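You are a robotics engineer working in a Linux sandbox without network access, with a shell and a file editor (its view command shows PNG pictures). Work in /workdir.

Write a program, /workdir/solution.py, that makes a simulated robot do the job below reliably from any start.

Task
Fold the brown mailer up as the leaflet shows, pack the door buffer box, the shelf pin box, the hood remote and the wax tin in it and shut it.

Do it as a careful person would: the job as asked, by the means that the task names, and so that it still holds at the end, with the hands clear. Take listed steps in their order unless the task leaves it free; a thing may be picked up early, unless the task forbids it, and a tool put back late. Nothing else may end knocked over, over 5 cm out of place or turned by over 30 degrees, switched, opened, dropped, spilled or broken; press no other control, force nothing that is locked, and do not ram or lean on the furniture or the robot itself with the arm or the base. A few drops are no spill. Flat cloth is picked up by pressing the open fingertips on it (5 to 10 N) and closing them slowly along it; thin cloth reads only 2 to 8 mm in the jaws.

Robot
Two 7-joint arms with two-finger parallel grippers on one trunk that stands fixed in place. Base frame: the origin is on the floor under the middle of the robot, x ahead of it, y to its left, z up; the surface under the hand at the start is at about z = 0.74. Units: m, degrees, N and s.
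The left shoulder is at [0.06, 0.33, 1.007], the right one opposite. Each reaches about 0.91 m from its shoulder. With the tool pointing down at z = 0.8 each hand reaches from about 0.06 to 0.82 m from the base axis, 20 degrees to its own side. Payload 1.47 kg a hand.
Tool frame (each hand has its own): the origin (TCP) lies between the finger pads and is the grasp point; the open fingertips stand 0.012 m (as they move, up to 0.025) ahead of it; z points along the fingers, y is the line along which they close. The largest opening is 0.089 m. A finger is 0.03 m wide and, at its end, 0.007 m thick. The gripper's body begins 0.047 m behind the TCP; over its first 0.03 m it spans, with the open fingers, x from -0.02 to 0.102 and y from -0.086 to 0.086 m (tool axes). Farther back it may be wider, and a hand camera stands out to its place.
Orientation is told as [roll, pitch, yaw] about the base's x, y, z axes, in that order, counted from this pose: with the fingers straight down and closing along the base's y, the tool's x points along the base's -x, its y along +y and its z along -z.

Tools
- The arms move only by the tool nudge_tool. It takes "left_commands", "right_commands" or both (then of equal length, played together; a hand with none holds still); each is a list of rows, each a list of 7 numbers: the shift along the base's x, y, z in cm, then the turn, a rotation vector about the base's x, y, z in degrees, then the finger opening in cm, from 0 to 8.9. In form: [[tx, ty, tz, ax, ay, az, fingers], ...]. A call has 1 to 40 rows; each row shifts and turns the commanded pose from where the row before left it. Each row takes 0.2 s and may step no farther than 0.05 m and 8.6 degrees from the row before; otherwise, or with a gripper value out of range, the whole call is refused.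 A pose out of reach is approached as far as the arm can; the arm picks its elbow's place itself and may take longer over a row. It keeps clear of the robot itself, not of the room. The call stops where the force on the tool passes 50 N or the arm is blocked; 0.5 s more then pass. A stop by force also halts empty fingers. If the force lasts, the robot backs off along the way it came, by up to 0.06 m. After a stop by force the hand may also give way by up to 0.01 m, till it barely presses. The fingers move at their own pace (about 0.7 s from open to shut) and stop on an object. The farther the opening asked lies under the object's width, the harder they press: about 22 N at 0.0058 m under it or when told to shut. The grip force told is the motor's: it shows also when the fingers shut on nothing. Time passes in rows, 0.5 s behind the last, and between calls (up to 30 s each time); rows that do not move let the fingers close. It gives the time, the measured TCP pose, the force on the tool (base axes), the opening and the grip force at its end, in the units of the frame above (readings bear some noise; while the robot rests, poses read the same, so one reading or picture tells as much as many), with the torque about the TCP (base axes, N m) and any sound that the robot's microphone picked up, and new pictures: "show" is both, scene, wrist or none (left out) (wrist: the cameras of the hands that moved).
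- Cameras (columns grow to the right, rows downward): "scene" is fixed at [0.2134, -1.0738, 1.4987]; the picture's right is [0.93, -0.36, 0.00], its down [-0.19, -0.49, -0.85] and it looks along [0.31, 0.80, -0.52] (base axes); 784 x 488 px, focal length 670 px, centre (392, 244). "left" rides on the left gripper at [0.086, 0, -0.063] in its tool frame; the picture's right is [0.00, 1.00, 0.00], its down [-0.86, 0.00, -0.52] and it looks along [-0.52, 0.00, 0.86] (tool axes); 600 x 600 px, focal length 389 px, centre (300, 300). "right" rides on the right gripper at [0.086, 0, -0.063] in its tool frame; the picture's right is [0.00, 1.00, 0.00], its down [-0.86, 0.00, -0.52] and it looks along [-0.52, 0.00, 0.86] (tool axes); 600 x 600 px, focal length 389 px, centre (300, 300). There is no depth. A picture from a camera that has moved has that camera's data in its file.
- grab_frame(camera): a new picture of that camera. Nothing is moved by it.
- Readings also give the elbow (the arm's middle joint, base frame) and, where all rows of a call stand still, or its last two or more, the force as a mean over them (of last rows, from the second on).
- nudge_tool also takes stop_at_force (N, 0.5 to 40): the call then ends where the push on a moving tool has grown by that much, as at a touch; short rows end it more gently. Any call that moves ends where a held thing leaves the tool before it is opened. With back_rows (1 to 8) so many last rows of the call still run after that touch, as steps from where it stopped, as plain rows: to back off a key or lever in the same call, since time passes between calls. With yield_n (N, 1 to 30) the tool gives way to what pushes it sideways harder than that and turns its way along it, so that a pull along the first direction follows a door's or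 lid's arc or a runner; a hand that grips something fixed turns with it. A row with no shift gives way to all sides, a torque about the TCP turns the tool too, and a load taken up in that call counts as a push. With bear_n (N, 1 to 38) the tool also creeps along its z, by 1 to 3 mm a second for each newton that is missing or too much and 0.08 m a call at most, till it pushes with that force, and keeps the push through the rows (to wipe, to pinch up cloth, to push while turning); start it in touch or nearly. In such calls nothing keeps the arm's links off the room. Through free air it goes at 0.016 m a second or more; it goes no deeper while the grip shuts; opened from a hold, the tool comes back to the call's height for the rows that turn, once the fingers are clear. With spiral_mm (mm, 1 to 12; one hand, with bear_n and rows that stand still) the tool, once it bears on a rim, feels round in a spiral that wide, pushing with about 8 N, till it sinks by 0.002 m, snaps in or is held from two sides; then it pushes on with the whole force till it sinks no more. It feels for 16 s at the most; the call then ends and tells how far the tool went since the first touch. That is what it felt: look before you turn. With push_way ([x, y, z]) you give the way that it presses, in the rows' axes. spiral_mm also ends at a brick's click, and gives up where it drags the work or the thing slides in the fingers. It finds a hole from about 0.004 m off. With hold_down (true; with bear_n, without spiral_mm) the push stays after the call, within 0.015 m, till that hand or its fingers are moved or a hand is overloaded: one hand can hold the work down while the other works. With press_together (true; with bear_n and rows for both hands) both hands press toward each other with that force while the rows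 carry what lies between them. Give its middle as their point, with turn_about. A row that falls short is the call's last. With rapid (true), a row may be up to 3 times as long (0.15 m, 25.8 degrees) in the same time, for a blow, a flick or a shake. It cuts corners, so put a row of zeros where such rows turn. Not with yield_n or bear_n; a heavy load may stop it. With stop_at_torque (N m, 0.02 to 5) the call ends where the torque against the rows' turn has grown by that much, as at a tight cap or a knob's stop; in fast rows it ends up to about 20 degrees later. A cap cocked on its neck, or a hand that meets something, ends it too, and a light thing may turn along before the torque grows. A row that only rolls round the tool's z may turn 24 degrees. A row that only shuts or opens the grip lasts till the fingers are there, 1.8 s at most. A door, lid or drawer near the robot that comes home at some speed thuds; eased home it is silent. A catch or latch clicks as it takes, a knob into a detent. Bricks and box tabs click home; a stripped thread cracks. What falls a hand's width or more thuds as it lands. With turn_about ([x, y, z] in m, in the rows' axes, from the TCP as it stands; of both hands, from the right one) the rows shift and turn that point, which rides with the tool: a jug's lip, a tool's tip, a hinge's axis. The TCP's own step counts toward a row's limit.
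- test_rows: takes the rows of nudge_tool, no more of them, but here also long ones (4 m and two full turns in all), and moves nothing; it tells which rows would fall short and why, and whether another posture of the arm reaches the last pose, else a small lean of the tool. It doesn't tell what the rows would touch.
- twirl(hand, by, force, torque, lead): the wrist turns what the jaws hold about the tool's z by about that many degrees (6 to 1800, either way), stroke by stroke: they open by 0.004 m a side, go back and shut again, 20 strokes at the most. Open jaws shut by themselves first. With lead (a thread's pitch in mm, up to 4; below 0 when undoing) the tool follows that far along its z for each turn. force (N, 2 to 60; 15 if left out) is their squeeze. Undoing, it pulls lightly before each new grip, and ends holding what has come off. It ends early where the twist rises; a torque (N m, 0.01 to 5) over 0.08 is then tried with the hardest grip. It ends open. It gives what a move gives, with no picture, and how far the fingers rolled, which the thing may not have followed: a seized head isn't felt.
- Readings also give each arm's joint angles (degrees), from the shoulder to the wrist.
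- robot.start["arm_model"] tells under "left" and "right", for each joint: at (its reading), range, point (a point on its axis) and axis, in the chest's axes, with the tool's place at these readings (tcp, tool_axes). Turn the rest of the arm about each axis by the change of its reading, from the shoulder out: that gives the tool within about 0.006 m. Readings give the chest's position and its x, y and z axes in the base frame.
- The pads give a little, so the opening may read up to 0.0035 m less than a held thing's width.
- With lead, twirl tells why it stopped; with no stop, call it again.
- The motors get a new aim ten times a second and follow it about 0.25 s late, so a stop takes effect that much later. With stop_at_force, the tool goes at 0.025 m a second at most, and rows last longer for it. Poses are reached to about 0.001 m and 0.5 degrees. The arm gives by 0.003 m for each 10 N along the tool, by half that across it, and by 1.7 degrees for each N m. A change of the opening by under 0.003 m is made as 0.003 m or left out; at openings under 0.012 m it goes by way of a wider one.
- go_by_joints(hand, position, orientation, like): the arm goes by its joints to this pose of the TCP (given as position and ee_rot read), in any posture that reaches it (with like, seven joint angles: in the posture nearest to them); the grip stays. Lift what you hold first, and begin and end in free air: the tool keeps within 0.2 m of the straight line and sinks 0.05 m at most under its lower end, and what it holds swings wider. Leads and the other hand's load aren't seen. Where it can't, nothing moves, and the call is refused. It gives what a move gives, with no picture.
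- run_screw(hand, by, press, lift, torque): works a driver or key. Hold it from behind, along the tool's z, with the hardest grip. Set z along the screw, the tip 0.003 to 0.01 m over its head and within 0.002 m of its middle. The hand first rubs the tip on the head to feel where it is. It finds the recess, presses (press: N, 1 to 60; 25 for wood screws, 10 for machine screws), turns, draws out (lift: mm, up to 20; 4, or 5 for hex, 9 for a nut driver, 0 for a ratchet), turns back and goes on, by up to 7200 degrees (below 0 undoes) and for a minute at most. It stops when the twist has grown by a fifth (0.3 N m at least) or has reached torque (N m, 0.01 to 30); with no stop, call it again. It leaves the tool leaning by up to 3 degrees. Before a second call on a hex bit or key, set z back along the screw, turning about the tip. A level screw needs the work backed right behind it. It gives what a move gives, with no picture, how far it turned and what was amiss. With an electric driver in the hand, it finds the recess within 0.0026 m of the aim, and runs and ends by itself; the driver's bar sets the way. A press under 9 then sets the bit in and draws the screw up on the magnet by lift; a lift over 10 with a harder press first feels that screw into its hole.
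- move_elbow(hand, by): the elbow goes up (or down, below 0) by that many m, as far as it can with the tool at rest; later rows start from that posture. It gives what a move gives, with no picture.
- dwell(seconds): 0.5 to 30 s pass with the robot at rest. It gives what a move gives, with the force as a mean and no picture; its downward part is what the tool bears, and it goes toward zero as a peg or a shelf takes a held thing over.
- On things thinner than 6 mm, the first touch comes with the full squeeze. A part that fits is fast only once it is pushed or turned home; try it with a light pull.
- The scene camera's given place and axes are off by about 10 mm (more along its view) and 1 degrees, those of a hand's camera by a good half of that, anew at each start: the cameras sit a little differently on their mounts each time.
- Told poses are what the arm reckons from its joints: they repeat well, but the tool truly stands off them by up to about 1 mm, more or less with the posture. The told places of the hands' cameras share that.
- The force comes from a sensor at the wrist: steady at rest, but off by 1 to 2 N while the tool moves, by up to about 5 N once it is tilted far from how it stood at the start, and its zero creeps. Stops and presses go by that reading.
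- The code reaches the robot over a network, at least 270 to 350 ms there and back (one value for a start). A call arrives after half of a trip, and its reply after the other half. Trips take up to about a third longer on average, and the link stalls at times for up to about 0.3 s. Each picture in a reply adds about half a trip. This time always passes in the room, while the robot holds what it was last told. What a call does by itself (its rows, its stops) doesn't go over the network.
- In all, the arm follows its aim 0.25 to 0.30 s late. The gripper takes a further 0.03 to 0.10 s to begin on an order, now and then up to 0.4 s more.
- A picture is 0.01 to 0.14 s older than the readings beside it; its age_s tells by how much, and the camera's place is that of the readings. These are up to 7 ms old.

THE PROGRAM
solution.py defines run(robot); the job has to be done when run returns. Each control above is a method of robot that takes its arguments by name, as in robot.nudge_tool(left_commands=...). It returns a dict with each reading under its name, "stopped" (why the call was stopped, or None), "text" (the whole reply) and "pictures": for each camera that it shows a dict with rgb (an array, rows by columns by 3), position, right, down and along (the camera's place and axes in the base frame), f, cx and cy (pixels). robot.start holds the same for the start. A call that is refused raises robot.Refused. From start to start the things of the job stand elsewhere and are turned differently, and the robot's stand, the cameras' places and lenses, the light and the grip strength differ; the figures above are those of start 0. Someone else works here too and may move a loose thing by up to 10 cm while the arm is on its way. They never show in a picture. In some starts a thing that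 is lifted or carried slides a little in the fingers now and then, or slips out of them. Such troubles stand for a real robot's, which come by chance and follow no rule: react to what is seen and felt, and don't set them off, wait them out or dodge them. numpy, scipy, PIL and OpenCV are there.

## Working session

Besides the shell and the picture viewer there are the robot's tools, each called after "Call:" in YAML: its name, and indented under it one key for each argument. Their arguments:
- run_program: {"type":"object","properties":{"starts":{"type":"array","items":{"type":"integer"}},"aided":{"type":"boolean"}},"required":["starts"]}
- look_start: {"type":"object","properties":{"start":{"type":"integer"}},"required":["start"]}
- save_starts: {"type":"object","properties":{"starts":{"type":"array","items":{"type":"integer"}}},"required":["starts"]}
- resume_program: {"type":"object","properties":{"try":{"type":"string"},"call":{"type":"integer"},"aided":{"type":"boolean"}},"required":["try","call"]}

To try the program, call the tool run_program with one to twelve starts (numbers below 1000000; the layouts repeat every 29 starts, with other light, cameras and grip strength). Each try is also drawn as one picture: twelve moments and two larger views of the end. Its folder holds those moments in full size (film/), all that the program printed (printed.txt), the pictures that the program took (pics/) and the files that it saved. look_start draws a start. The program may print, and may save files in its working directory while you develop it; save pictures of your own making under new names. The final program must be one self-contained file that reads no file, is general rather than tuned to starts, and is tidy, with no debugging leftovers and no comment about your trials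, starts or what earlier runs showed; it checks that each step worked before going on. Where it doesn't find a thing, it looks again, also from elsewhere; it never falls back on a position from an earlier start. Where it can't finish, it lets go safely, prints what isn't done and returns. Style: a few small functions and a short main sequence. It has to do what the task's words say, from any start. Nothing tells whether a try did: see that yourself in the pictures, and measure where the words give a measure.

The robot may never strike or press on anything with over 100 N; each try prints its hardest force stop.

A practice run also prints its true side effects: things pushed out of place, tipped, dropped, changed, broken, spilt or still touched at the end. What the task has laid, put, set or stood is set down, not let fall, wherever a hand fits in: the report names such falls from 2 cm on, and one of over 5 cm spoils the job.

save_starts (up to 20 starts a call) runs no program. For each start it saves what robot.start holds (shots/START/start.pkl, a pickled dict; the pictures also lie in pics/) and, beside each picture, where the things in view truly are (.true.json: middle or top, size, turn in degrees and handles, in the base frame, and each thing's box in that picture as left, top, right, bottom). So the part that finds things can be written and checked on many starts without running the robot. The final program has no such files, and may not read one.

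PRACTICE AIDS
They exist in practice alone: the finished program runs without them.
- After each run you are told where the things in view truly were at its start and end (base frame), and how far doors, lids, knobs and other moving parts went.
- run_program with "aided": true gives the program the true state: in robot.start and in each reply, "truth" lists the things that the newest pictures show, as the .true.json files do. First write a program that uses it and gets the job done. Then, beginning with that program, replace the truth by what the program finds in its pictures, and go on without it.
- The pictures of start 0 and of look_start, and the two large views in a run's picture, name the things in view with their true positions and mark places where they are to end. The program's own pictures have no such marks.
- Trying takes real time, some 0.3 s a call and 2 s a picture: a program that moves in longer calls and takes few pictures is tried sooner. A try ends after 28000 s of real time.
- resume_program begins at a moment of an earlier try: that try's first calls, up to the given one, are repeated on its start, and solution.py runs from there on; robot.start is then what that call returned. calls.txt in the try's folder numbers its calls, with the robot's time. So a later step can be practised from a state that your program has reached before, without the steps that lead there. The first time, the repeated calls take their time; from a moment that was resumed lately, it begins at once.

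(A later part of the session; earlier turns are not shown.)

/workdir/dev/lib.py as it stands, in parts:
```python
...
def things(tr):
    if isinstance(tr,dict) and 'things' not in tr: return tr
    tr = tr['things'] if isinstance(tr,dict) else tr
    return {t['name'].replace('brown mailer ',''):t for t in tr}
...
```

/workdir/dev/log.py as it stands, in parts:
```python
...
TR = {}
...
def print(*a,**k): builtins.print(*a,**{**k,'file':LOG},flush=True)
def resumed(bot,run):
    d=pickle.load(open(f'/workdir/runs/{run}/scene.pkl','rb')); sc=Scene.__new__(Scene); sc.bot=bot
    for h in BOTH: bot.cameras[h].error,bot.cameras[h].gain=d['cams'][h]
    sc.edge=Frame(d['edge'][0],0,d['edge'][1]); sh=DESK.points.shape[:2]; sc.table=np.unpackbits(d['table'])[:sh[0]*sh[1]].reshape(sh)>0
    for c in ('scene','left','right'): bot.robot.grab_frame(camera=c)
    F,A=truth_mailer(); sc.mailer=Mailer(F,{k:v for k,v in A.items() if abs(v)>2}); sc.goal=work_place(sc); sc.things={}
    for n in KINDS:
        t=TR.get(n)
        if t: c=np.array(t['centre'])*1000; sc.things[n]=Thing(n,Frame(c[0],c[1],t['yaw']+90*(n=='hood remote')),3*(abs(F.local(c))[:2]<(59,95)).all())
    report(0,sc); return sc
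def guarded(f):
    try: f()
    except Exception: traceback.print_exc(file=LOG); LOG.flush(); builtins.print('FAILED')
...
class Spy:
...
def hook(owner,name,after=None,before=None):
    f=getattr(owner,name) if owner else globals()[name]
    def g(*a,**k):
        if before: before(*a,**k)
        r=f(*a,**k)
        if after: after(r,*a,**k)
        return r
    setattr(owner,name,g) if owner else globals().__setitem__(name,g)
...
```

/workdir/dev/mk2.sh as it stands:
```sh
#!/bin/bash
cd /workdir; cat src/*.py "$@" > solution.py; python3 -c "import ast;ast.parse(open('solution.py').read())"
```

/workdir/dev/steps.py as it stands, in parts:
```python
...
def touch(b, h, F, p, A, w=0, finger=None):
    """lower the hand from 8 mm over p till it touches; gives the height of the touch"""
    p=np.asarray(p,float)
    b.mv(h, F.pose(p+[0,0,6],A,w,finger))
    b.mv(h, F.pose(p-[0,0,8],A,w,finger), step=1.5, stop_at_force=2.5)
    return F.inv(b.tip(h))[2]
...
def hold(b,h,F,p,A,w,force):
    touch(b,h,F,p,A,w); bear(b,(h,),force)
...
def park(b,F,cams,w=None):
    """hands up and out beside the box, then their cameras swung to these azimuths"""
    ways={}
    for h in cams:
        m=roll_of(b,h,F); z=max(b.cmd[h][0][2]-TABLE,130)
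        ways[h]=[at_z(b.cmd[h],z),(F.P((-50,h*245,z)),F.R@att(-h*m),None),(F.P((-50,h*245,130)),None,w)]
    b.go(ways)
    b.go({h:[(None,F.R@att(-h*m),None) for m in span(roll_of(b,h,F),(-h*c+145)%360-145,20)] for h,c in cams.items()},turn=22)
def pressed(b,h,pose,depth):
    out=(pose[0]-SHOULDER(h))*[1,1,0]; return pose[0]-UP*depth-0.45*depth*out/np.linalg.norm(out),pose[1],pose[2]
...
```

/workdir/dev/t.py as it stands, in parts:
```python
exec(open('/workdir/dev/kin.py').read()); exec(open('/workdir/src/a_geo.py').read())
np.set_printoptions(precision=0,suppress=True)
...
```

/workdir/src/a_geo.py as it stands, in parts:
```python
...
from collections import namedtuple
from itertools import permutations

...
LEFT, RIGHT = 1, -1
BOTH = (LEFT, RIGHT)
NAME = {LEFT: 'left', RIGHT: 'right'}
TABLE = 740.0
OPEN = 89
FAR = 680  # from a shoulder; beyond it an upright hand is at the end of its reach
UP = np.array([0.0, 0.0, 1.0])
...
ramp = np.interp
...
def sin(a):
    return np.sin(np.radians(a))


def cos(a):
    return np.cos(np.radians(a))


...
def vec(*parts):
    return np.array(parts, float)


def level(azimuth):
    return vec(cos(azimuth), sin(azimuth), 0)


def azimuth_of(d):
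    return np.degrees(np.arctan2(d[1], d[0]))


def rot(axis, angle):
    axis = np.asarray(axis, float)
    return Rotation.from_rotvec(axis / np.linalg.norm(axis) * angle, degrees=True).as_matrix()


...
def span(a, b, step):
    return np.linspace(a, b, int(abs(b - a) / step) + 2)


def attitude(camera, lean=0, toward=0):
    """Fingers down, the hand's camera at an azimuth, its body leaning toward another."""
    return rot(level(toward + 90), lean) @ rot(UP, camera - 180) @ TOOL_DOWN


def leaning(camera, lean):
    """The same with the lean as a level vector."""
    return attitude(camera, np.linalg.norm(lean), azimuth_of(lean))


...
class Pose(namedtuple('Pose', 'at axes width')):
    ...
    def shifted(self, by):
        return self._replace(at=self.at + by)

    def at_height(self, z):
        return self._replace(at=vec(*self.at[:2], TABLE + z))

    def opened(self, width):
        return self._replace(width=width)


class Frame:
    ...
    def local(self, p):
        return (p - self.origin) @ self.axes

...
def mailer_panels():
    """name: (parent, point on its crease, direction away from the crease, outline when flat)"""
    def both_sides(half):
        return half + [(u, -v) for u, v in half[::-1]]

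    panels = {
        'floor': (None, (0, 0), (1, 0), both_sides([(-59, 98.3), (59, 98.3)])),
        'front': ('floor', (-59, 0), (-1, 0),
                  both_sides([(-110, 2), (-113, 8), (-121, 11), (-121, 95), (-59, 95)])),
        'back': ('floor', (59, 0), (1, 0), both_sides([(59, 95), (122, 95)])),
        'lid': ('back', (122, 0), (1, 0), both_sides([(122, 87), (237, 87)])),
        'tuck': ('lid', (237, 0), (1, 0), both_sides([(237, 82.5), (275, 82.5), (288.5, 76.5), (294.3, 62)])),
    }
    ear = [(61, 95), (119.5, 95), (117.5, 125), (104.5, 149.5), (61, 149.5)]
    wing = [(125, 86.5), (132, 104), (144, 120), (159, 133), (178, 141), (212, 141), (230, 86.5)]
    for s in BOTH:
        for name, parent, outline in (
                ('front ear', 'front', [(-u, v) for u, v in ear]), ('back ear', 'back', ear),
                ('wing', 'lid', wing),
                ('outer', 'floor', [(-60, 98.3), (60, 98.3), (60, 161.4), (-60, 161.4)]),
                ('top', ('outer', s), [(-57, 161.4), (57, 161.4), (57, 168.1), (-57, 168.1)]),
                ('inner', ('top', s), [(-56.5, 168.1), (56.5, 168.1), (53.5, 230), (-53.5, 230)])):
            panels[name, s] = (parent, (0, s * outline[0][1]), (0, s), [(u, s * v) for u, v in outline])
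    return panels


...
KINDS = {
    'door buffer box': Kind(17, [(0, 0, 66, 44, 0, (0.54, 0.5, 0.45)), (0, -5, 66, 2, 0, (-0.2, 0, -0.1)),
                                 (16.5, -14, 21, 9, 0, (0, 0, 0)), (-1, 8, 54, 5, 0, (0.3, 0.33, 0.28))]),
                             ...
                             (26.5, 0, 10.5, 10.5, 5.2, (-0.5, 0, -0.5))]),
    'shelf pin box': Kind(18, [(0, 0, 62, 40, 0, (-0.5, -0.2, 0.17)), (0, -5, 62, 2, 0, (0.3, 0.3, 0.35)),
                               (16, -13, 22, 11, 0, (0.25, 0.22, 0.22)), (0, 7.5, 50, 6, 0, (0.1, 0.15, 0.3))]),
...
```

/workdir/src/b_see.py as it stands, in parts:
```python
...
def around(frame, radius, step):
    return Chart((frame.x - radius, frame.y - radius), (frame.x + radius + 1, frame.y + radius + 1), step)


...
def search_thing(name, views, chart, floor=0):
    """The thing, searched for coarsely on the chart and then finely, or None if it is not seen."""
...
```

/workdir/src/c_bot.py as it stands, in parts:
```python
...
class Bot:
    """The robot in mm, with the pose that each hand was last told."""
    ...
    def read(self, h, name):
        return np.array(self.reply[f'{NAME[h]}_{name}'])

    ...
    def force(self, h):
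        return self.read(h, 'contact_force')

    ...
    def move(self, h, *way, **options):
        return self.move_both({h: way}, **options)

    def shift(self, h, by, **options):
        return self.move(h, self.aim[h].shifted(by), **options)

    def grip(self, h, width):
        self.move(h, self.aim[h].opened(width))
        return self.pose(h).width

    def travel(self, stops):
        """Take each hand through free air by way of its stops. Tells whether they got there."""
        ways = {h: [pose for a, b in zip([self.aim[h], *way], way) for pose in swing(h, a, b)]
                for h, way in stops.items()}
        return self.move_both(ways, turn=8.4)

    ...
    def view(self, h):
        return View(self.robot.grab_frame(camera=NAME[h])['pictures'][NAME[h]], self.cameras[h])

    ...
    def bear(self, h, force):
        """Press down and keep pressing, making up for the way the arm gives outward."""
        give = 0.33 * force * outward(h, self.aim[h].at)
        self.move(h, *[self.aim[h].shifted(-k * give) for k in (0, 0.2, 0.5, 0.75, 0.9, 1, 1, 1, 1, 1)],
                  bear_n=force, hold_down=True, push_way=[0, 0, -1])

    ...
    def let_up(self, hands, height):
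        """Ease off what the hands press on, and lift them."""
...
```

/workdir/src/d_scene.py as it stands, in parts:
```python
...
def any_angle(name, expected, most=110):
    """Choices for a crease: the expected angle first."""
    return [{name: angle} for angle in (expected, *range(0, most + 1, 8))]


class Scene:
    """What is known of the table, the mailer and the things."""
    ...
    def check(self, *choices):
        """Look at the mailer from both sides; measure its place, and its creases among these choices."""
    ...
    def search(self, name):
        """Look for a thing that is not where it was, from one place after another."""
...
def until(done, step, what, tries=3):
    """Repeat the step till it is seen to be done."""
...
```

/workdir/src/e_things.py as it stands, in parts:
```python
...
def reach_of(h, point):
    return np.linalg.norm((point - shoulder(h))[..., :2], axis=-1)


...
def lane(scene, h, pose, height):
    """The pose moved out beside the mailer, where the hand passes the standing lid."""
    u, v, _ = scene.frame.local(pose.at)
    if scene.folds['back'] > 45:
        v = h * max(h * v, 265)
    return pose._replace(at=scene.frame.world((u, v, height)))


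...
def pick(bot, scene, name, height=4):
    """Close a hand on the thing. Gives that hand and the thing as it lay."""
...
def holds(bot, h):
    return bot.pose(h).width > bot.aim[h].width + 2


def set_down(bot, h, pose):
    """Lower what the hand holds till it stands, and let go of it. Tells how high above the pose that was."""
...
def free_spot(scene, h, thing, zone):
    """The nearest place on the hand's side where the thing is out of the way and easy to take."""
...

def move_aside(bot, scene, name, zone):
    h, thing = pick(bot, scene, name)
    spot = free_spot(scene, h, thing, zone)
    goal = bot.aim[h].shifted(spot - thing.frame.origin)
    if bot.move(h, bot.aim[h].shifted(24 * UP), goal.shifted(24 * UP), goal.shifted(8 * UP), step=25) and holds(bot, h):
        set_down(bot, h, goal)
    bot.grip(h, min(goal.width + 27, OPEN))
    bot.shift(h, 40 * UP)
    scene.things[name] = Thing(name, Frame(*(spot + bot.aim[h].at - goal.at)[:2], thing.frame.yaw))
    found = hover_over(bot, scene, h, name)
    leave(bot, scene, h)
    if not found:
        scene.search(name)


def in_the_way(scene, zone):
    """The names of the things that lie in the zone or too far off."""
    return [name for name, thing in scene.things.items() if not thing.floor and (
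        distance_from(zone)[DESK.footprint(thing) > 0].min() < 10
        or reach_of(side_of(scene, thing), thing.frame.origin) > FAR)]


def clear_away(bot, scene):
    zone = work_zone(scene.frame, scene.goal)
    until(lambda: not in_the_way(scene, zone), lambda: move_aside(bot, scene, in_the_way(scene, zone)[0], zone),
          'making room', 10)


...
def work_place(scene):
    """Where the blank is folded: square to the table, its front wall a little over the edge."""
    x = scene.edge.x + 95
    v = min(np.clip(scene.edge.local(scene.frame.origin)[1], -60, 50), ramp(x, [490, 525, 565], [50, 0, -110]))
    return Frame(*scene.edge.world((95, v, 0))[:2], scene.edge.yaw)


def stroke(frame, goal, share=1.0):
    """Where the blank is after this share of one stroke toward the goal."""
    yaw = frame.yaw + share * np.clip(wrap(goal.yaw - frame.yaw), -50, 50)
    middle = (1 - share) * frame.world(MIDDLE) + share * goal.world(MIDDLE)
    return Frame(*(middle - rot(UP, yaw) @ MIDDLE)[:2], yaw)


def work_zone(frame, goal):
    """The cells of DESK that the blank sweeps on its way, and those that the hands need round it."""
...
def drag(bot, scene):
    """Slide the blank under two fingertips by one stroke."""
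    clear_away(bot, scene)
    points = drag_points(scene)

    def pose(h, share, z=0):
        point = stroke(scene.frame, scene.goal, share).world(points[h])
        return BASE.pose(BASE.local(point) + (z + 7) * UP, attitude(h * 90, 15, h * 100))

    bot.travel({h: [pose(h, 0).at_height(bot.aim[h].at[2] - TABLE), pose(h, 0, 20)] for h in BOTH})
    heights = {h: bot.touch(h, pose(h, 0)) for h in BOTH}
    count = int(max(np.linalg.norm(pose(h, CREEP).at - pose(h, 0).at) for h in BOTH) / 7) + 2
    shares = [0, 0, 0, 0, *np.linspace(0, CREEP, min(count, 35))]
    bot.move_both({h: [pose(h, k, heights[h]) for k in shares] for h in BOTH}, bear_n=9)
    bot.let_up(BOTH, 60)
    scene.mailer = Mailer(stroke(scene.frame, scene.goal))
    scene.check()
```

View /workdir/dev/v.png

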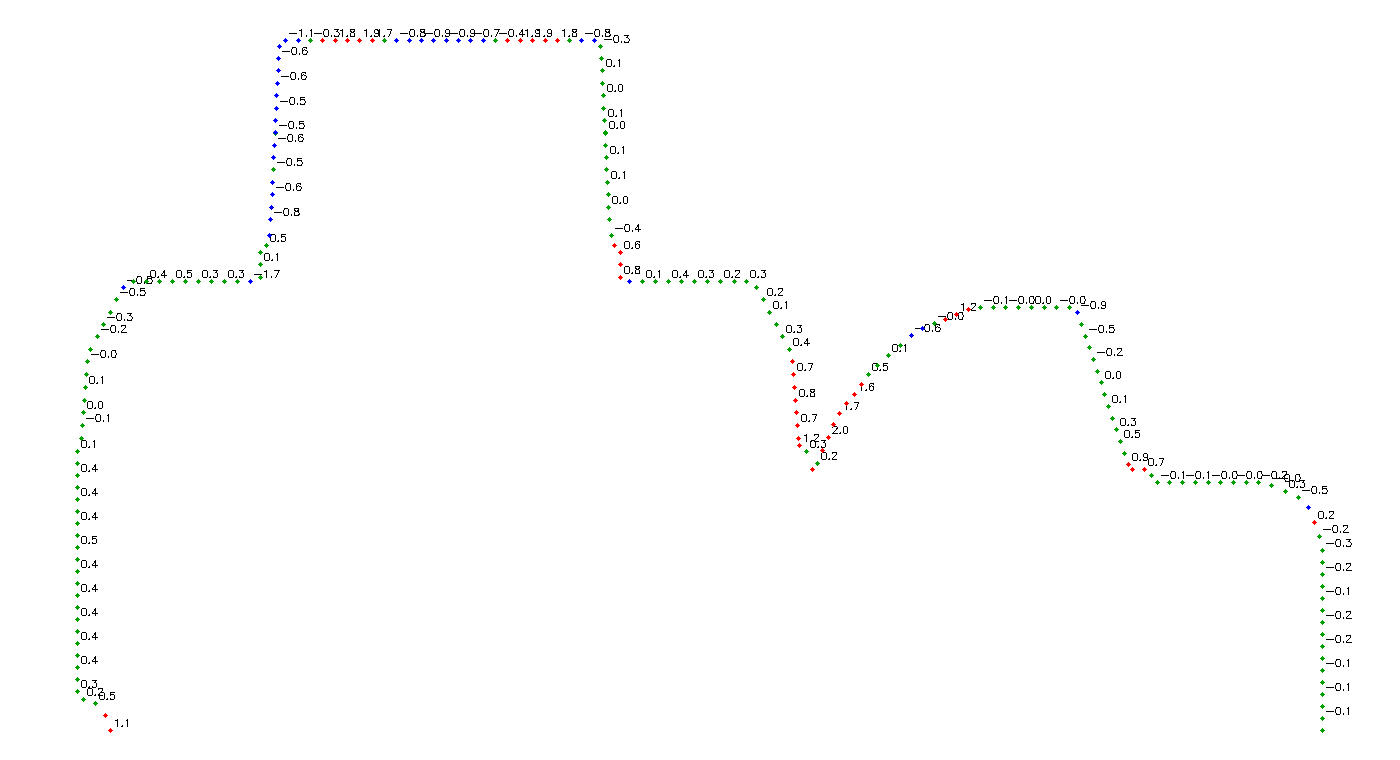

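```bash
cd /workdir; cat > src/f_fold.py <<'E'


# ---------------------------------------------------------------- folding the walls

def against(frame, point, side, axes):
    """Shut fingertips beside a point in the card, just touching it from that side."""
    return frame.pose(point + side * (1.5 + 15 * abs(axes[:, 0] @ side) + 7 * abs(axes[:, 1] @ side)), axes)


def come_down(bot, h, pose, height=110):
    """Go over the pose with the fingertips at this height, and down to it."""
    bot.move(h, pose.at_height(height + 25), pose)


def pin_down(bot, h, pose, force=24):
    come_down(bot, h, pose.shifted(15 * UP))
    bot.hold(h, pose, force)


def on_flap(frame, h):
    return frame.pose((0, h * 203, 6), attitude(h * 90, 12, h * 90), 76)


def front_pose(frame, angle, gap=0):
    """The flank of the shut fingers lifts the front wall by its edge, then their tips push on its face."""
    lean = ramp(angle, [20, 120], [5, 14])
    axes = leaning(-90, [-lean, -ramp(angle, [40, 120], [0, 12])])
    crease, along, below = vec(-59 - gap, -48, 1.5), vec(-cos(angle), 0, sin(angle)), vec(-sin(angle), 0, -cos(angle))
    if angle >= 90 - lean:
        return against(frame, crease + ramp(angle, [78, 130], [49, 46]) * along, below, axes)
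    edge = crease + 62 * along + 1.5 * below + (ramp(angle, [0, 4, 20, 45], [0, 1, 1, 0]), 0, 0)
    return frame.pose(edge + axes[:, 2] * ramp(angle, [0, 60], [10, 13]) - 7 * vec(cos(lean), 0, sin(lean)), axes)


def fold_front(bot, scene):
    frame, start = scene.frame, max(scene.folds['front'] - 3, 0)
    park(bot, frame, {LEFT: 0, RIGHT: -90}, width=0)
    pin_down(bot, LEFT, frame.pose((28, -22, 3), attitude(0, 40, 80)))
    first = front_pose(frame, start, 10)
    bot.move(RIGHT, first.shifted(frame.axes @ (0, -80, 0)).at_height(110), first.at_height(90), first)
    bot.move(RIGHT, *[front_pose(frame, a) for a in span(start, 138, 3)], step=4)
    bot.move(RIGHT, *[front_pose(frame, a, 5) for a in span(130, 70, 10)])
    bot.shift(RIGHT, frame.axes @ (-20, -60, 60))
    bot.let_up([LEFT], 60)
    scene.check(any_angle('front', 68))


def pry(bot, frame, h, edge, crease, normal, axes, force, stops):
    """Lift a flat panel by the friction of one pad on its cut edge. Tells whether it came along."""
    def pad(point):
        return frame.pose(point, axes, 60, normal)

    def push(angle):
        return rot(axis, -angle) @ frame.axes.T @ bot.force(h)

    axis = np.cross(edge - crease, UP)
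    come_down(bot, h, pad(edge + 7 * normal + 25 * UP), 100)
    low, bite = max(bot.touch(h, pad(edge + 7 * normal)) - 1.5, -4), 2
    bot.move(h, pad(edge + 7 * normal + low * UP))
    for _ in range(5):
        bot.move(h, pad(edge - bite * normal + low * UP), step=1.5)
        missing = force - push(0) @ (normal - 0.6 * UP)
        if missing < 1:
            break
        bite += np.clip(0.8 * missing, 2, 5)
    for start, stop in zip(stops, stops[1:]):
        bot.move(h, *[pad(crease + rot(axis, a) @ (edge - crease - bite * normal) + UP * ramp(a, [0, 20], [low, 0.5]))
                      for a in span(start, stop, 200 / np.linalg.norm(axis))[1:]])
        felt = push(stop) @ normal
        if felt < 1.5:
            break
        bite += np.clip(0.7 * (force - felt), -2, 3)
    bot.move(h, pad(crease + rot(axis, stop - 4) @ (edge - crease) * (1 + 10 / np.linalg.norm(axis))), step=6)
    return felt >= 1.5


def back_pose(frame, angle, gap=None):
    """One open finger behind the right wing leads the lid and the back wall over."""
    axes = leaning(-90, [ramp(angle, [15, 35], [8, 0]), -ramp(angle, [60, 130], [20, 8])])
    gap = -ramp(angle, [8, 12, 30, 45], [0, 3, 3, 0]) if gap is None else gap
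    u, z, _ = 167 * level(angle) - ramp(angle, [8, 25], [17, 22]) * level(max(angle, 90))
    return frame.pose((59 + u + gap, -120, 1.5 + z), axes, 76, (1, 0, 0))


def lift_back(bot, scene):
    """Pry the lid off the table by its wing, and push it up as far as the holding hand allows."""
    frame, start = scene.frame, scene.folds['back'] - 2
    park(bot, frame, {LEFT: 90, RIGHT: -108}, width=56)
    pin_down(bot, LEFT, frame.pose((-8, 50, 6), attitude(90, 12, 90), 56))
    if start > 4 or pry(bot, frame, RIGHT, vec(221, -117, 0), vec(59, -117, 0), level(-18),
                        leaning(-108, 6 * level(-18) + 18 * level(-108)), 6, (0, 10, 25, 40, 52)):
        start = start if start > 4 else 8
        bot.move(RIGHT, *[back_pose(frame, a, 10) for a in span(start + 27, start, 14)])
        bot.move(RIGHT, *[back_pose(frame, a) for a in span(start, 82, 3)], step=12)
        bot.move(RIGHT, *[back_pose(frame, a) for a in span(75, 30, 8)], step=25)
    bot.shift(RIGHT, frame.axes @ (5, -30, 70))
    bot.let_up([LEFT], 60)
    scene.check(any_angle('back', 33), [{'lid': 1}])


def fold_back(bot, scene):
    frame, start = scene.frame, scene.folds['back']
    park(bot, frame, {LEFT: 90, RIGHT: -90}, width=76)
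    pin_down(bot, LEFT, on_flap(frame, LEFT))
    first = back_pose(frame, start - 3, 8)
    bot.move(RIGHT, first.shifted(frame.axes @ (0, -60, 70)), first.shifted(50 * UP), first)
    bot.move(RIGHT, *[back_pose(frame, a) for a in span(start, 145, 5)])
    bot.move(RIGHT, *[back_pose(frame, a) for a in span(140, 60, 8)], step=25)
    bot.shift(RIGHT, frame.axes @ (0, -100, 0))
    bot.let_up([LEFT], 60)
    scene.check(any_angle('back', 69))


def back_ear_pose(frame, s, wall, angle, gap=0):
    """The hand lies low beside the ear, under the wing, and stands up as it comes in."""
    angles, tilt = [20, 45, 70, 90, 115, 140, 165], rot((0, 1, 0), 90 - wall)
    axes = attitude(s * ramp(angle, angles, [0, 30, 60, 85, 90, 90, 90]), ramp(angle, angles, [45, 42, 36, 24, 16, 16, 22]),
                    s * ramp(angle, angles, [90, 112, 120, 125, 150, 180, 180]))
    behind = level(s * angle)
    point = tilt @ (40 * level(s * (angle + 90)) + ramp(angle, [20, 70], [20, 14]) * UP)
    return against(frame, point + (59, s * 95, 1.5) + gap * behind, tilt @ behind, axes)


def front_ear_pose(frame, s, wall, angle, gap=0):
    """The upright hand turns with the ear."""
    point = rot((0, 1, 0), wall - 90) @ (ramp(angle, [40, 80, 125, 150], [38, 34, 34, 38]) * level(s * (90 - angle))
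                                         + ramp(angle, [80, 100], [56, 18]) * UP)
    u, v, _ = point + (-59, s * 95, 0) + (16.5 + gap) * level(s * (180 - angle))
    return frame.pose((u, v, 25), attitude(-s * angle))


def fold_ears(bot, scene, s):
    frame, folds = scene.frame, scene.folds
    park(bot, frame, {s: 0, -s: -s * 90}, width=0)
    pin_down(bot, -s, on_flap(frame, -s))
    if folds['back ear', s] < 65:
        pose, start = partial(back_ear_pose, frame, s, folds['back']), folds['back ear', s] - 15
        outside = pose(start, 8).shifted(frame.axes @ (10, s * 70, 60))
        bot.move(s, outside.at_height(110), outside, pose(start, 8))
        bot.move(s, *map(pose, [*span(start, 162, 5), *span(150, 70, 8)]))
        bot.shift(s, frame.axes @ (0, s * 40, 60))
    if folds['front ear', s] < 65:
        pose, start = partial(front_ear_pose, frame, s, folds['front']), folds['front ear', s]
        bot.move(s, bot.aim[s].at_height(110), pose(start, 14).at_height(110), pose(start, 14))
        bot.move(s, *map(pose, [*span(start, 162, 5), *span(150, 70, 8)]))
        bot.shift(s, frame.axes @ (0, s * 20, 90))
    bot.let_up([-s], 60)
    scene.check(any_angle('front', folds['front']), any_angle('back', folds['back']),
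                any_angle(('back ear', s), 82), any_angle(('front ear', s), 82))


# ---------------------------------------------------------------- rolling the side walls in

def flap_point(outer, top, inner, along):
    """How far out from the side's crease, and how high, a point on the inner wall's back lies."""
    return (63.1 * level(outer) + 6.7 * level(top) + along * level(inner) + 1.5 * level(inner - 90))[:2] + (0, 1.5)


def shut_at(frame, s, out, z):
    """Shut fingertips with their inner face this far out from the side's crease."""
    return frame.pose((-8, s * (105.3 + out), z), attitude(180))


def astride(frame, s, out, z, width, lean=0):
    """Open fingers astride the side wall, the inner one this far out from its crease."""
    return frame.pose((-8, s * (98.3 + out), z), attitude(180, lean, s * 90), width, (0, -s, 0))


def raising_pose(frame, s, angle, gap=0):
    """The fingers lift the flap by its end, then push on its back."""
    outer = ramp(angle, [22, 67, 94, 136], [0, 14, 45, 92])
    out, z = flap_point(outer, outer + ramp(angle, [22, 67], [0, 10]), angle, 60.4 if angle < 90 else 44)
    return shut_at(frame, s, out + gap, z - 16.4 * (angle < 90))


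def rolling_pose(frame, s, angle):
    out, z = flap_point(90, ramp(angle, [185, 215], [155, 180]), angle, ramp(angle, [185, 215, 245], [37, 44, 55]))
    return astride(frame, s, out, z, 2 - out, ramp(angle, [185, 215], [13, 0]))


def draw_ears_together(bot, frame, h):
    """Bear lightly on the top edges of two ears and close the fingers, so that their walls stand upright."""
    axes = attitude(h * 90)
    bot.move(h, frame.pose((0, h * 100, 90), axes, 80))
    bot.touch(h, frame.pose((0, h * 100, 68), axes, 80))
    bot.move(h, *[frame.pose((0, h * ramp(a, [60, 90], [100, 97]), 50.6 * sin(a) + 44 * cos(a) - ramp(a, [60, 70], [0.5, 1.5])),
                             axes, 2 * (52 + 50.6 * cos(a) - 44 * sin(a))) for a in span(63, 87, 3)])


def roll_in(bot, frame, s):
    """Crease the standing flap's top, lead its inner wall down and press the tabs home.
    Tells whether the two walls lie together."""
    bot.move(s, *[shut_at(frame, s, *at) for at in ((-2, 79), (-8, 75), (-14, 70), (-16, 66))], step=5)
    bot.move(s, pressed(s, shut_at(frame, s, -19, 66), 11), step=3)
    bot.move(s, shut_at(frame, s, -15, 65), step=6)
    bot.move(s, astride(frame, s, -30, 70, 70), astride(frame, s, -30, 69, 70, 13),
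             *[rolling_pose(frame, s, a) for a in span(185, 245, 6)], step=6, turn=4)
    bot.move(s, *[astride(frame, s, out, 14.5, width) for out, width in ((-18, 20), (-12, 14), (-3, 0))], step=3)
    thickness = bot.grip(s, 0)
    bot.grip(s, 24)
    bot.move(s, bot.aim[s].shifted(70 * UP), shut_at(frame, s, -10, 80), shut_at(frame, s, -10, 67))
    bot.move(s, pressed(s, shut_at(frame, s, -10, 66), 24), step=4)
    bot.move(s, shut_at(frame, s, -10, 68), shut_at(frame, s, -10, 110), step=8)
    return 6 < thickness < 12


def flap_angle(scene, s):
    return sum(scene.folds[name, s] for name in ('outer', 'top', 'inner'))


def fold_side(bot, scene, s):
    frame, start, out = scene.frame, flap_angle(scene, s), level(s * 90)
    park(bot, frame, {s: 180, -s: -s * 90}, width=30)
    pin_down(bot, -s, frame.pose((0, -s * 35, 6), attitude(-s * 90, 24, -s * 90), 30))
    rolled = False
    if start > 15 or pry(bot, frame, s, 228.5 * out, 165.5 * out, out, attitude(180, 6, s * 90), 7.5, (0, 15, 30, 45, 62)):
        start = np.clip(start, 22, 85)
        first = raising_pose(frame, s, start, 10)
        bot.move(s, first.at_height(bot.aim[s].at[2] - TABLE), first)
        bot.move(s, *[raising_pose(frame, s, a) for a in span(start, 136, 4)], step=12)
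        bot.move(s, shut_at(frame, s, 90, 100)._replace(at=shut_at(frame, s, 90, 100).at), shut_at(frame, s, 90, 79))
        bot.let_up([-s], 90)
        if flap_angle(scene, -s) > 250:
            pin_down(bot, -s, frame.pose((0, -s * 95, 66), attitude(-s * 90)), 10)
        else:
            draw_ears_together(bot, frame, -s)
        rolled = roll_in(bot, frame, s)
    bot.let_up([-s], 50)
    shapes = [(90, 90, 90)] * int(rolled) + [(0, 0, 0), (0, 0, 22), (15, 5, 30), (30, 5, 30), (45, 10, 30), (55, 50, 30), (60, 60, 60)]
    walls = {'front': 90, 'back': 90, **{(ear, side): 88 for ear in ('front ear', 'back ear') for side in BOTH}}
    scene.check([dict(zip((('outer', s), ('top', s), ('inner', s)), shape)) for shape in shapes],
                [walls] * int(rolled) + [{name: scene.folds[name] for name in walls}])
E
python3 - <<'E'
p='/workdir/src/f_fold.py'; s=open(p).read()
s=s.replace("shut_at(frame, s, 90, 100)._replace(at=shut_at(frame, s, 90, 100).at)","shut_at(frame, s, 90, 100)")
open(p,'w').write(s)
p='/workdir/src/a_geo.py'; s=open(p).read()
s=s.replace("from itertools import permutations","from functools import partial\nfrom itertools import permutations")
open(p,'w').write(s)
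E
grep -n "raised\|b.mv(s,shut_pose(F,s,90" dev/steps.py | head; for r in 039 040; do cut -c1-200 runs/${r}_start9/printed.txt | head -60; done
```

```text
105:def raised(pose,dz): return pose[0]+UP*dz,pose[1],pose[2]
160:    b.mv(s,*side_raise(F,s,span(22,136,4)),step=12); b.rep(F,'raised',(s,)); b.ang((1,-1),only=only)
161:    b.mv(s,shut_pose(F,s,90,100),shut_pose(F,s,90,79)); unhold(b,(-s,),90)
245 |r [ -7.5 -83.   16. ] F[-0.3  0.7  1.3] w33
 bw=87 fw=85 rfe=90 riw=57 row=90 rwt=97 (F(511.0,5.0,-0.6), 0, 0.741)
26 |r [ -7.7 -88.2  14.4] F[-0.4  0.5  0.5] w28
1.1
 bw=88 fw=85 rfe=89 riw=67 row=89 rwt=95 (F(511.0,5.0,-0.6), 0, 0.742)
20 |r [ -8.1 -90.1  15.1] F[-0.7  1.4  0.5] w22
7.1
 bw=88 fw=85 rfe=89 riw=79 row=89 rwt=86 (F(511.0,3.0,-0.6), 0, 0.742)
14 |r [ -7.6 -92.1  15. ] F[0.1 1.9 2.2] w18
12.7
 bw=88 fw=85 rfe=89 riw=95 row=89 rwt=76 (F(511.0,4.0,-0.3), 0, 0.741)
0 |r [ -7.8 -95.8  15.2] F[ 0.9 -0.3  2.8] w9
22.5
 bw=88 fw=85 rfe=90 riw=108 row=90 rwt=72 (F(511.0,4.0,-0.6), 0, 0.741)
0 |r [ -8.  -95.8  15.1] F[ 1.1 -1.4  2.9] w9
22.4
 bw=88 fw=85 rfe=90 riw=108 row=90 rwt=72 (F(511.0,4.0,-0.6), 0, 0.741)
 bw=88 fw=85 l=-1 lbe=80 lfe=81 rfe=90 riw=102 rlwi=1 row=90 rwt=77 (F(511.0,4.0,-0.6), 0, 0.741)
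eased |l [512.6 101.1  53.6] F[-0.1 -0.1  0.7] w20
 bw=88 fw=83 rfe=90 riw=102 row=90 rwt=78 (F(511.0,4.0,-1.0), 0, 0.741)
66 |r [ -7.1 -95.3  67.4] F[ 0.1 -0.8  1.8] w0
 bw=87 fw=83 rfe=90 riw=101 row=90 rwt=78 (F(511.0,4.0,-1.0), 0, 0.741)
62 |r [ -7.6 -95.1  66.9] F[ 0.5 -1.1  7.2] w0
 bw=88 fw=87 rfe=90 riw=99 row=90 rwt=80 (F(511.0,4.0,-1.0), 0, 0.741)
58 |r [ -7.5 -94.3  66.5] F[ 1.7 -0.4 13.3] w0
 bw=88 fw=87 rfe=90 riw=99 row=90 rwt=80 (F(511.0,4.0,-1.0), 0, 0.741)
54 |r [ -7.5 -94.   65.9] F[ 2.7 -1.  19.3] w0
 bw=88 fw=87 rfe=90 riw=93 row=90 rwt=87 (F(511.0,4.0,-1.0), 0, 0.741)
50 |r [ -7.4 -93.9  65.6] F[ 2.8 -2.4 25. ] w0
 bw=88 fw=87 rfe=90 riw=90 row=90 rwt=91 (F(511.0,4.0,-1.0), 0, 0.741)
46 |r [ -7.5 -93.8  65.4] F[ 2.  -4.4 32.6] w0
 bw=88 fw=87 rfe=90 riw=86 row=90 rwt=94 (F(511.0,4.0,-1.0), 0, 0.741)
t: 437.7
left_position: [0.5122, 0.1004, 0.8781]
left_ee_rot: [-0.1, 0.1, -90.7]
left_contact_force: [-0.2, -0.3, -0.6]
left_wrist_torque: [0.04, -0.03, -0.01]
left_width: 0.02
left_finger_force: 0.1
left_joint angles: [16.6, 13.3, 10.9, 115.9, -3.3, 51.2, 118.5]
left_elbow: [0.1699, 0.2872, 1.2799]
right_position: [0.5022, -0.0898, 0.8298]
right_ee_rot: [0.2, -0.8, -0.7]
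right_contact_force: [2.0, -4.4, 32.6]
right_wrist_torque: [-0.04, 0.21, 0.05]
right_width: 0.0
right_finger_force: 19.2
right_joint angles: [-12.0, 22.2, 42.5, 119.6, -21.6, 44.9, -135.5]
right_elbow: [0.211, -0.3263, 1.2641]
right joints allow a turn about the tool's z of: [330.0, -60.0]
chest position: [-0.0005, 0.0, 1.0071]
chest axes: [[1.0, 0.0, 0.0005], [0.0, 1.0, 0.0], [-0.0005, 0.0, 1.0]] ['stopped', 'text', 't', 'left_position', 'left_ee_rot', 'left_contact_force', 'left_wrist_torque', 'left_width', 'left_finger_fo
 bw=88 fw=87 l=-1 lbe=81 lfe=81 rfe=90 riw=86 rlwi=1 row=90 rwt=93 (F(509.0,3.0,-1.0), 0, 0.741)
```

```bash
cd /workdir; cat > src/g_pack.py <<'E'


# ---------------------------------------------------------------- packing

# In the order of packing: where the fingers have room to set a thing down, and how it is pushed from there.
STOWAGE = {'door buffer box': ((-5, -26), (0, -34)), 'hood remote': ((-5, 26), (0, 38)),
           'shelf pin box': ((-2, 2), (35, 0)), 'wax tin': ((-20, 2), (0, 0))}


def push_home(bot, frame, h, thing, at, push):
    """Slide the thing along the box's floor with shut fingers."""
    way = push / np.linalg.norm(push)
    axes = attitude(h * 90, 12, 0) if way[0] else attitude(180)
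    behind = at - way * (thing.width / 2 + 12) + 8 * UP
    start = frame.pose(behind - way * (3 if way[0] else 6), axes)
    bot.move(h, start.shifted(28 * UP))
    if bot.move(h, start, step=10, stop_at_force=8):
        bot.move(h, frame.pose(behind + push, axes), step=10, stop_at_force=8)
        bot.shift(h, -8 * frame.axes @ way)


def look_in_box(bot, scene, h, name):
    frame = scene.frame
    bot.travel({h: [frame.pose((-15, 0, 135), attitude(180), OPEN)]})
    thing = search_thing(name, [bot.view(h)], around(frame, 150, 3), 3)
    return thing if thing and all(abs(frame.local(thing.frame.origin))[:2] < (50, 85)) else None


def pack(bot, scene, name):
    frame, (at, push) = scene.frame, (vec(*each, 0) for each in STOWAGE[name])
    height = 8 if push[0] else 4
    h, thing = pick(bot, scene, name, height)
    if reach_of(h, thing.frame.origin) > FAR:
        return put_aside(bot, scene, h, thing, work_zone(frame, frame))
    axes = attitude(h * 90 if push[0] else 180)
    goal = frame.pose(at + (height + 3) * UP, axes, thing.width).opened(bot.aim[h].width)
    lifted = bot.aim[h].shifted(26 * UP)
    gate = frame.pose((-25, h * 215, height + 26), axes, thing.width).opened(goal.width)
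    over = goal.shifted(73 * UP)
    carried = (bot.move(h, lifted) and bot.travel({h: [lane(scene, h, lifted, lifted.at[2] - TABLE), gate]})
               and bot.move(h, gate.at_height(over.at[2] - TABLE), over.shifted(frame.axes @ (-20, 0, 0)), over,
                            goal.shifted(26 * UP)) and holds(bot, h))
    if carried and set_down(bot, h, goal) < 4 and push.any():
        bot.shift(h, 30 * UP)
        push_home(bot, frame, h, thing, at, push)
    bot.move(h, bot.aim[h].shifted(frame.axes @ (-5, 0, 50)), bot.aim[h].shifted(frame.axes @ (-15, 0, 110)))
    scene.things[name] = look_in_box(bot, scene, h, name)
    park(bot, frame, {h: 180})
    if not scene.things[name]:
        scene.search(name)


# ---------------------------------------------------------------- shutting the lid

def hold_rim(bot, frame, h):
    """Press on a side wall, one fingertip lying across it."""
    pose = frame.pose((-28, h * 106, 67), attitude(h * 90, 10, h * 90), 36)
    bot.move(h, pose.shifted(frame.axes @ (-20, h * 40, 60)), pose.shifted(15 * UP))
    bot.touch(h, pose)
    bot.shift(h, frame.axes @ (0, -h * 2, -2))
    bot.bear(h, 28)


def wing_pose(frame, s, angle, gap=0):
    angles, tilt = [0, 90, 130, 165], rot((0, 1, 0), ramp(angle, [0, 15, 90, 160], [0, -8, 0, 7]))
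    axes = leaning(180, [ramp(angle, angles, [0, 0, -8, -18]), s * ramp(angle, angles, [24, 25, 22, 8])])
    behind = tilt @ level(s * angle)
    return against(frame, tilt @ (55 * UP + 40 * level(s * (angle + 90))) + (59, s * 86.5, 64.5) + gap * behind, behind, axes)


def fold_wing(bot, scene, s):
    frame, start = scene.frame, scene.folds['wing', s]
    park(bot, frame, {s: 180, -s: -s * 90}, width=0)
    hold_rim(bot, frame, -s)
    first = wing_pose(frame, s, start, 14)
    bot.move(s, first.shifted(frame.axes @ (-60, s * 90, 30)), first.shifted(frame.axes @ (5, s * 70, 15)), first)
    bot.move(s, *[wing_pose(frame, s, a) for a in span(start, 166, 5)], step=12)
    bot.move(s, *[wing_pose(frame, s, a) for a in span(158, 75, 8)])
    bot.shift(s, frame.axes @ (-20, s * 60, 20))
    bot.let_up([-s], 50)
    scene.check(any_angle(('wing', s), 90, 130))


def lid_point(lid, tuck, along, out=0):
    """A point on the tuck flap (on the lid, where `along` is below 0), `out` off the card's middle."""
    def way(angle):
        return vec(-sin(angle), 0, cos(angle))

    angle = lid + tuck * (along > 0)
    return (59, 0, 64.5) + 115 * way(lid) + along * way(angle) + out * way(angle - 90)


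def fork_pose(frame, angle, width=6, up=0):
    return frame.pose(lid_point(0, angle, 26 + up) + (0, 60, 0), rot((0, 1, 0), -angle) @ attitude(-90, 4, 90), width)


def crease_tuck(bot, scene):
    """Take the tuck flap between the fingers and twist it over."""
    frame, start = scene.frame, scene.folds['tuck']
    park(bot, frame, {LEFT: -90, RIGHT: -90}, width=24)
    hold_rim(bot, frame, RIGHT)
    bot.move(LEFT, bot.aim[LEFT].at_height(290), fork_pose(frame, start, 24, 45), fork_pose(frame, start, 24))
    bot.grip(LEFT, 6)
    bot.move(LEFT, *[fork_pose(frame, a) for a in (*span(start, 105, 5), *span(100, 55, 6))])
    bot.move(LEFT, fork_pose(frame, 55, 20), fork_pose(frame, 55, 20, 55))
    bot.move(LEFT, frame.pose((-40, 120, 275), attitude(-90), 20))
    bot.let_up([RIGHT], 50)
    scene.check(any_angle('tuck', 56))


def between(frame, front, back):
    """The left hand's two fingertips at these points."""
    apart = back - front
    return frame.pose((front + back) / 2 + (0, 45, 0), attitude(90, azimuth_of(apart[::2]), 180), np.linalg.norm(apart))


def bending_pose(frame, tuck):
    """One finger behind the standing lid, the other drawing the tuck flap toward it."""
    front = lid_point(0, tuck, ramp(tuck, [80, 100], [36, 41]), ramp(tuck, [55, 90], [5, 1.5]))
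    return between(frame, front, vec(63, 0, front[2]))


def leading_pose(frame, lid):
    angles = [0, 30, 60, 68]
    return between(frame, lid_point(lid, ramp(lid, angles, [117, 117, 116, 114]), ramp(lid, angles, [41, 37, 35, 33]), 1.5),
                   lid_point(lid, 0, -ramp(lid, angles, [18, 35, 44, 46]), 1.5))


def pushing_pose(frame, lid):
    back = lid_point(lid, 0, -46, 1.5)
    return between(frame, back - (68, 0, 0), back)


def shut_lid(bot, scene):
    """Lead the lid down with its tuck flap drawn in, let the flap go behind the front wall and press the lid home."""
    frame = scene.frame
    park(bot, frame, {LEFT: 90, RIGHT: -90})
    hold_rim(bot, frame, RIGHT)
    first = bending_pose(frame, 55)
    bot.move(LEFT, bot.aim[LEFT].at_height(290), first.shifted(45 * UP), first.shifted(25 * UP))
    bot.move(LEFT, *[bending_pose(frame, a) for a in span(55, 117, 5)], step=10)
    bot.move(LEFT, *[leading_pose(frame, a) for a in span(0, 68, 3)])
    bot.move(LEFT, pushing_pose(frame, 68), step=5, turn=4)
    bot.move(LEFT, *[pushing_pose(frame, a) for a in span(68, 90, 3)])
    bot.move(LEFT, pressed(LEFT, bot.aim[LEFT], 5), step=3)
    bot.move(LEFT, bot.aim[LEFT].shifted(10 * UP), bot.aim[LEFT].shifted(70 * UP), step=10)
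    bot.let_up([RIGHT], 50)
    scene.check(any_angle('lid', 90), [{'tuck': 90}, {'tuck': 60}])


# ---------------------------------------------------------------- the job

def do_job(bot, scene):
    def bent(angle, *names):
        return lambda: all(scene.folds[name] > angle for name in names)

    def step(action, *arguments):
        return lambda: (clear_away(bot, scene), action(bot, scene, *arguments))

    until(partial(in_place, scene), step(drag), 'bringing the blank to the edge', 9)
    until(bent(55, 'front'), step(fold_front), 'folding the front wall')
    until(bent(22, 'back'), step(lift_back), 'lifting the lid', 4)
    until(bent(55, 'back'), step(fold_back), 'folding the back wall')
    for s in (RIGHT, LEFT):
        until(bent(65, ('back ear', s), ('front ear', s)), step(fold_ears, s), f'folding the {NAME[s]} ears')
    for s in (RIGHT, LEFT):
        until(lambda: flap_angle(scene, s) > 250, step(fold_side, s), f'rolling the {NAME[s]} wall in', 4)
    for name in STOWAGE:
        until(lambda: scene.things[name].floor, step(pack, name), f'packing the {name}', 5)
    for s in (RIGHT, LEFT):
        until(bent(78, ('wing', s)), step(fold_wing, s), f'folding the {NAME[s]} wing')
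    until(bent(45, 'tuck'), step(crease_tuck), 'creasing the tuck flap')
    until(bent(85, 'lid'), step(shut_lid), 'shutting the lid')
E
python3 - <<'E'
p='/workdir/src/e_things.py'; s=open(p).read()
s=s.replace('''def move_aside(bot, scene, name, zone):
    h, thing = pick(bot, scene, name)
    spot = free_spot(scene, h, thing, zone)
''','''def put_aside(bot, scene, h, thing, zone):
    """Carry the thing that the hand has closed on to a free spot."""
    name, spot = thing.name, free_spot(scene, h, thing, zone)
''')
s=s.replace('''    until(lambda: not in_the_way(scene, zone), lambda: move_aside(bot, scene, in_the_way(scene, zone)[0], zone),
          'making room', 10)''','''    until(lambda: not in_the_way(scene, zone),
          lambda: put_aside(bot, scene, *pick(bot, scene, in_the_way(scene, zone)[0]), zone), 'making room', 10)''')
s=s.replace('''    """Slide the blank under two fingertips by one stroke."""
    clear_away(bot, scene)
''','''    """Slide the blank under two fingertips by one stroke."""
''')
open(p,'w').write(s)
E
cat > dev/e.py <<'E'
def run(robot):
    bot=Bot(Spy(robot))
    def f():
        scene=Scene(bot); scene.goal=work_place(scene); do_job(bot,scene); builtins.print('DONE')
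    guarded(f)
E
cat >> dev/log.py <<'E'
for _n in ('drag','fold_front','lift_back','fold_back','fold_ears','fold_side','pack','fold_wing','crease_tuck','shut_lid'):
    hook(None,_n,None,lambda b,sc,*a,_n=_n:print(f'== {b.robot.n} {_n}',*a,f't={b.reply.get("t",0):.0f}'))
hook(None,'pry',lambda r,b,*a:r or print('  pry failed',b.robot.n))
hook(None,'roll_in',lambda r,b,*a:print('  roll_in',r))
hook(None,'set_down',lambda r,b,*a:abs(r)>1.5 and print('  set down',round(r,1)))
def box_seen(r,b,sc,h,name):
    t=TR.get(name); print('  in box',name,r and sc.frame.local(r.frame.origin)[:2],t and (sc.frame.local(np.array(t['centre'])*1000),t['yaw'],t['tilt']))
hook(None,'look_in_box',box_seen)
E
dev/mk2.sh dev/log.py dev/e.py
```

```text
(no output)
```

Call:
run_program:
  starts: [29]
  aided: true

```text
start 29: the program ran to its end; ended at 541 s after 212 calls; force stops 0; side effects: none; picture: runs/053_start29/film.png
truly, at the start (base frame, m): brown mailer middle [0.529, -0.102, 0.741], turned -99.0 degrees; door buffer box middle [0.627, -0.422, 0.748], turned -73.0 degrees; brown mailer inside top [0.533, -0.103, 0.743], turned -99.0 degrees; shelf pin box middle [0.659, 0.282, 0.749], turned 52.0 degrees; hood remote middle [0.654, -0.322, 0.748], turned 106.0 degrees; wax tin middle [0.744, 0.078, 0.749], turned 146.0 degrees; brown mailer right wall top middle [0.502, -0.265, 0.741], turned to 0.0 degrees (shut 90.0, open 0.0); brown mailer right outer wall middle [0.507, -0.231, 0.741], turned to -0.0 degrees (shut 90.0, open 0.0); brown mailer right inner wall middle [0.496, -0.299, 0.741], turned to 0.0 degrees (shut 90.0, open 0.0); brown mailer right front ear middle [0.421, -0.207, 0.741], turned to -0.0 degrees (shut 90.0, open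 0.0); brown mailer right back ear middle [0.597, -0.237, 0.741], turned to 0.0 degrees (shut 90.0, open 0.0); brown mailer front wall middle [0.44, -0.088, 0.741], turned to 0.0 degrees (shut 90.0, open 0.0); brown mailer back wall middle [0.618, -0.117, 0.741], turned to -0.0 degrees (shut 90.0, open 0.0); brown mailer right lid wing middle [0.688, -0.241, 0.741], turned to 0.0 degrees (shut 90.0, open 0.0); brown mailer left front ear middle [0.461, 0.032, 0.741], turned to -0.0 degrees (shut 90.0, open 0.0); brown mailer lid middle [0.706, -0.132, 0.741], turned to -0.0 degrees (shut 90.0, open 0.0)
truly, at the end (base frame, m): brown mailer middle [0.486, 0.117, 0.787], turned -96.0 degrees; door buffer box middle [0.627, -0.422, 0.748], turned -73.0 degrees; shelf pin box middle [0.676, 0.3, 0.749], turned 52.0 degrees; brown mailer left front ear middle [0.496, 0.214, 0.849], turned to 84.9 degrees (shut 90.0, open 0.0); brown mailer left inner wall middle [0.508, 0.315, 0.788], turned to 0.1 degrees (shut 90.0, open 0.0); brown mailer left wall top middle [0.504, 0.281, 0.788], turned to -0.1 degrees (shut 90.0, open 0.0); brown mailer left outer wall middle [0.5, 0.247, 0.788], turned to -0.1 degrees (shut 90.0, open 0.0); brown mailer front wall middle [0.462, 0.12, 0.861], turned to 65.1 degrees (shut 90.0, open 0.0); brown mailer left back ear middle [0.561, 0.211, 0.771], turned to 77.1 degrees (shut 90.0, open 0.0); brown mailer left lid wing middle [0.655, 0.21, 0.758], turned to -0.0 degrees (shut 90.0, open 0.0); brown mailer back wall middle [0.554, 0.11, 0.746], turned to 58.3 degrees (shut 90.0, open 0.0); brown mailer lid middle [0.642, 0.1, 0.758], turned to 0.2 degrees (shut 90.0, open 0.0)
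truly, parts that move: brown mailer right wall top turns from 90 (shut) to 0 (open) degrees: 0 at the start, -0.1 to 24.5 on the way, 7.7 at the end; brown mailer right outer wall turns from 90 (shut) to 0 (open) degrees: -0 at the start, -0 to 92.6 on the way, 39.9 at the end; brown mailer right inner wall turns from 90 (shut) to 0 (open) degrees: 0 at the start, 0 to 45.8 on the way, 22.1 at the end; brown mailer right front ear turns from 90 (shut) to 0 (open) degrees: -0 at the start, -0 to 138.7 on the way, 79.8 at the end; brown mailer right back ear turns from 90 (shut) to 0 (open) degrees: 0 at the start, -1.3 to 131.8 on the way, 76.9 at the end; brown mailer front wall turns from 90 (shut) to 0 (open) degrees: 0 at the start, 0 to 127.9 on the way, 65.1 at the end; brown mailer back wall turns from 90 (shut) to 0 (open) degrees: -0 at the start, -0 to 75.2 on the way, 58.3 at the end; brown mailer right lid wing turns from 90 (shut) to 0 (open) degrees: 0 at the start, -1.4 to 11.2 on the way, 1.4 at the end
FAILED
```

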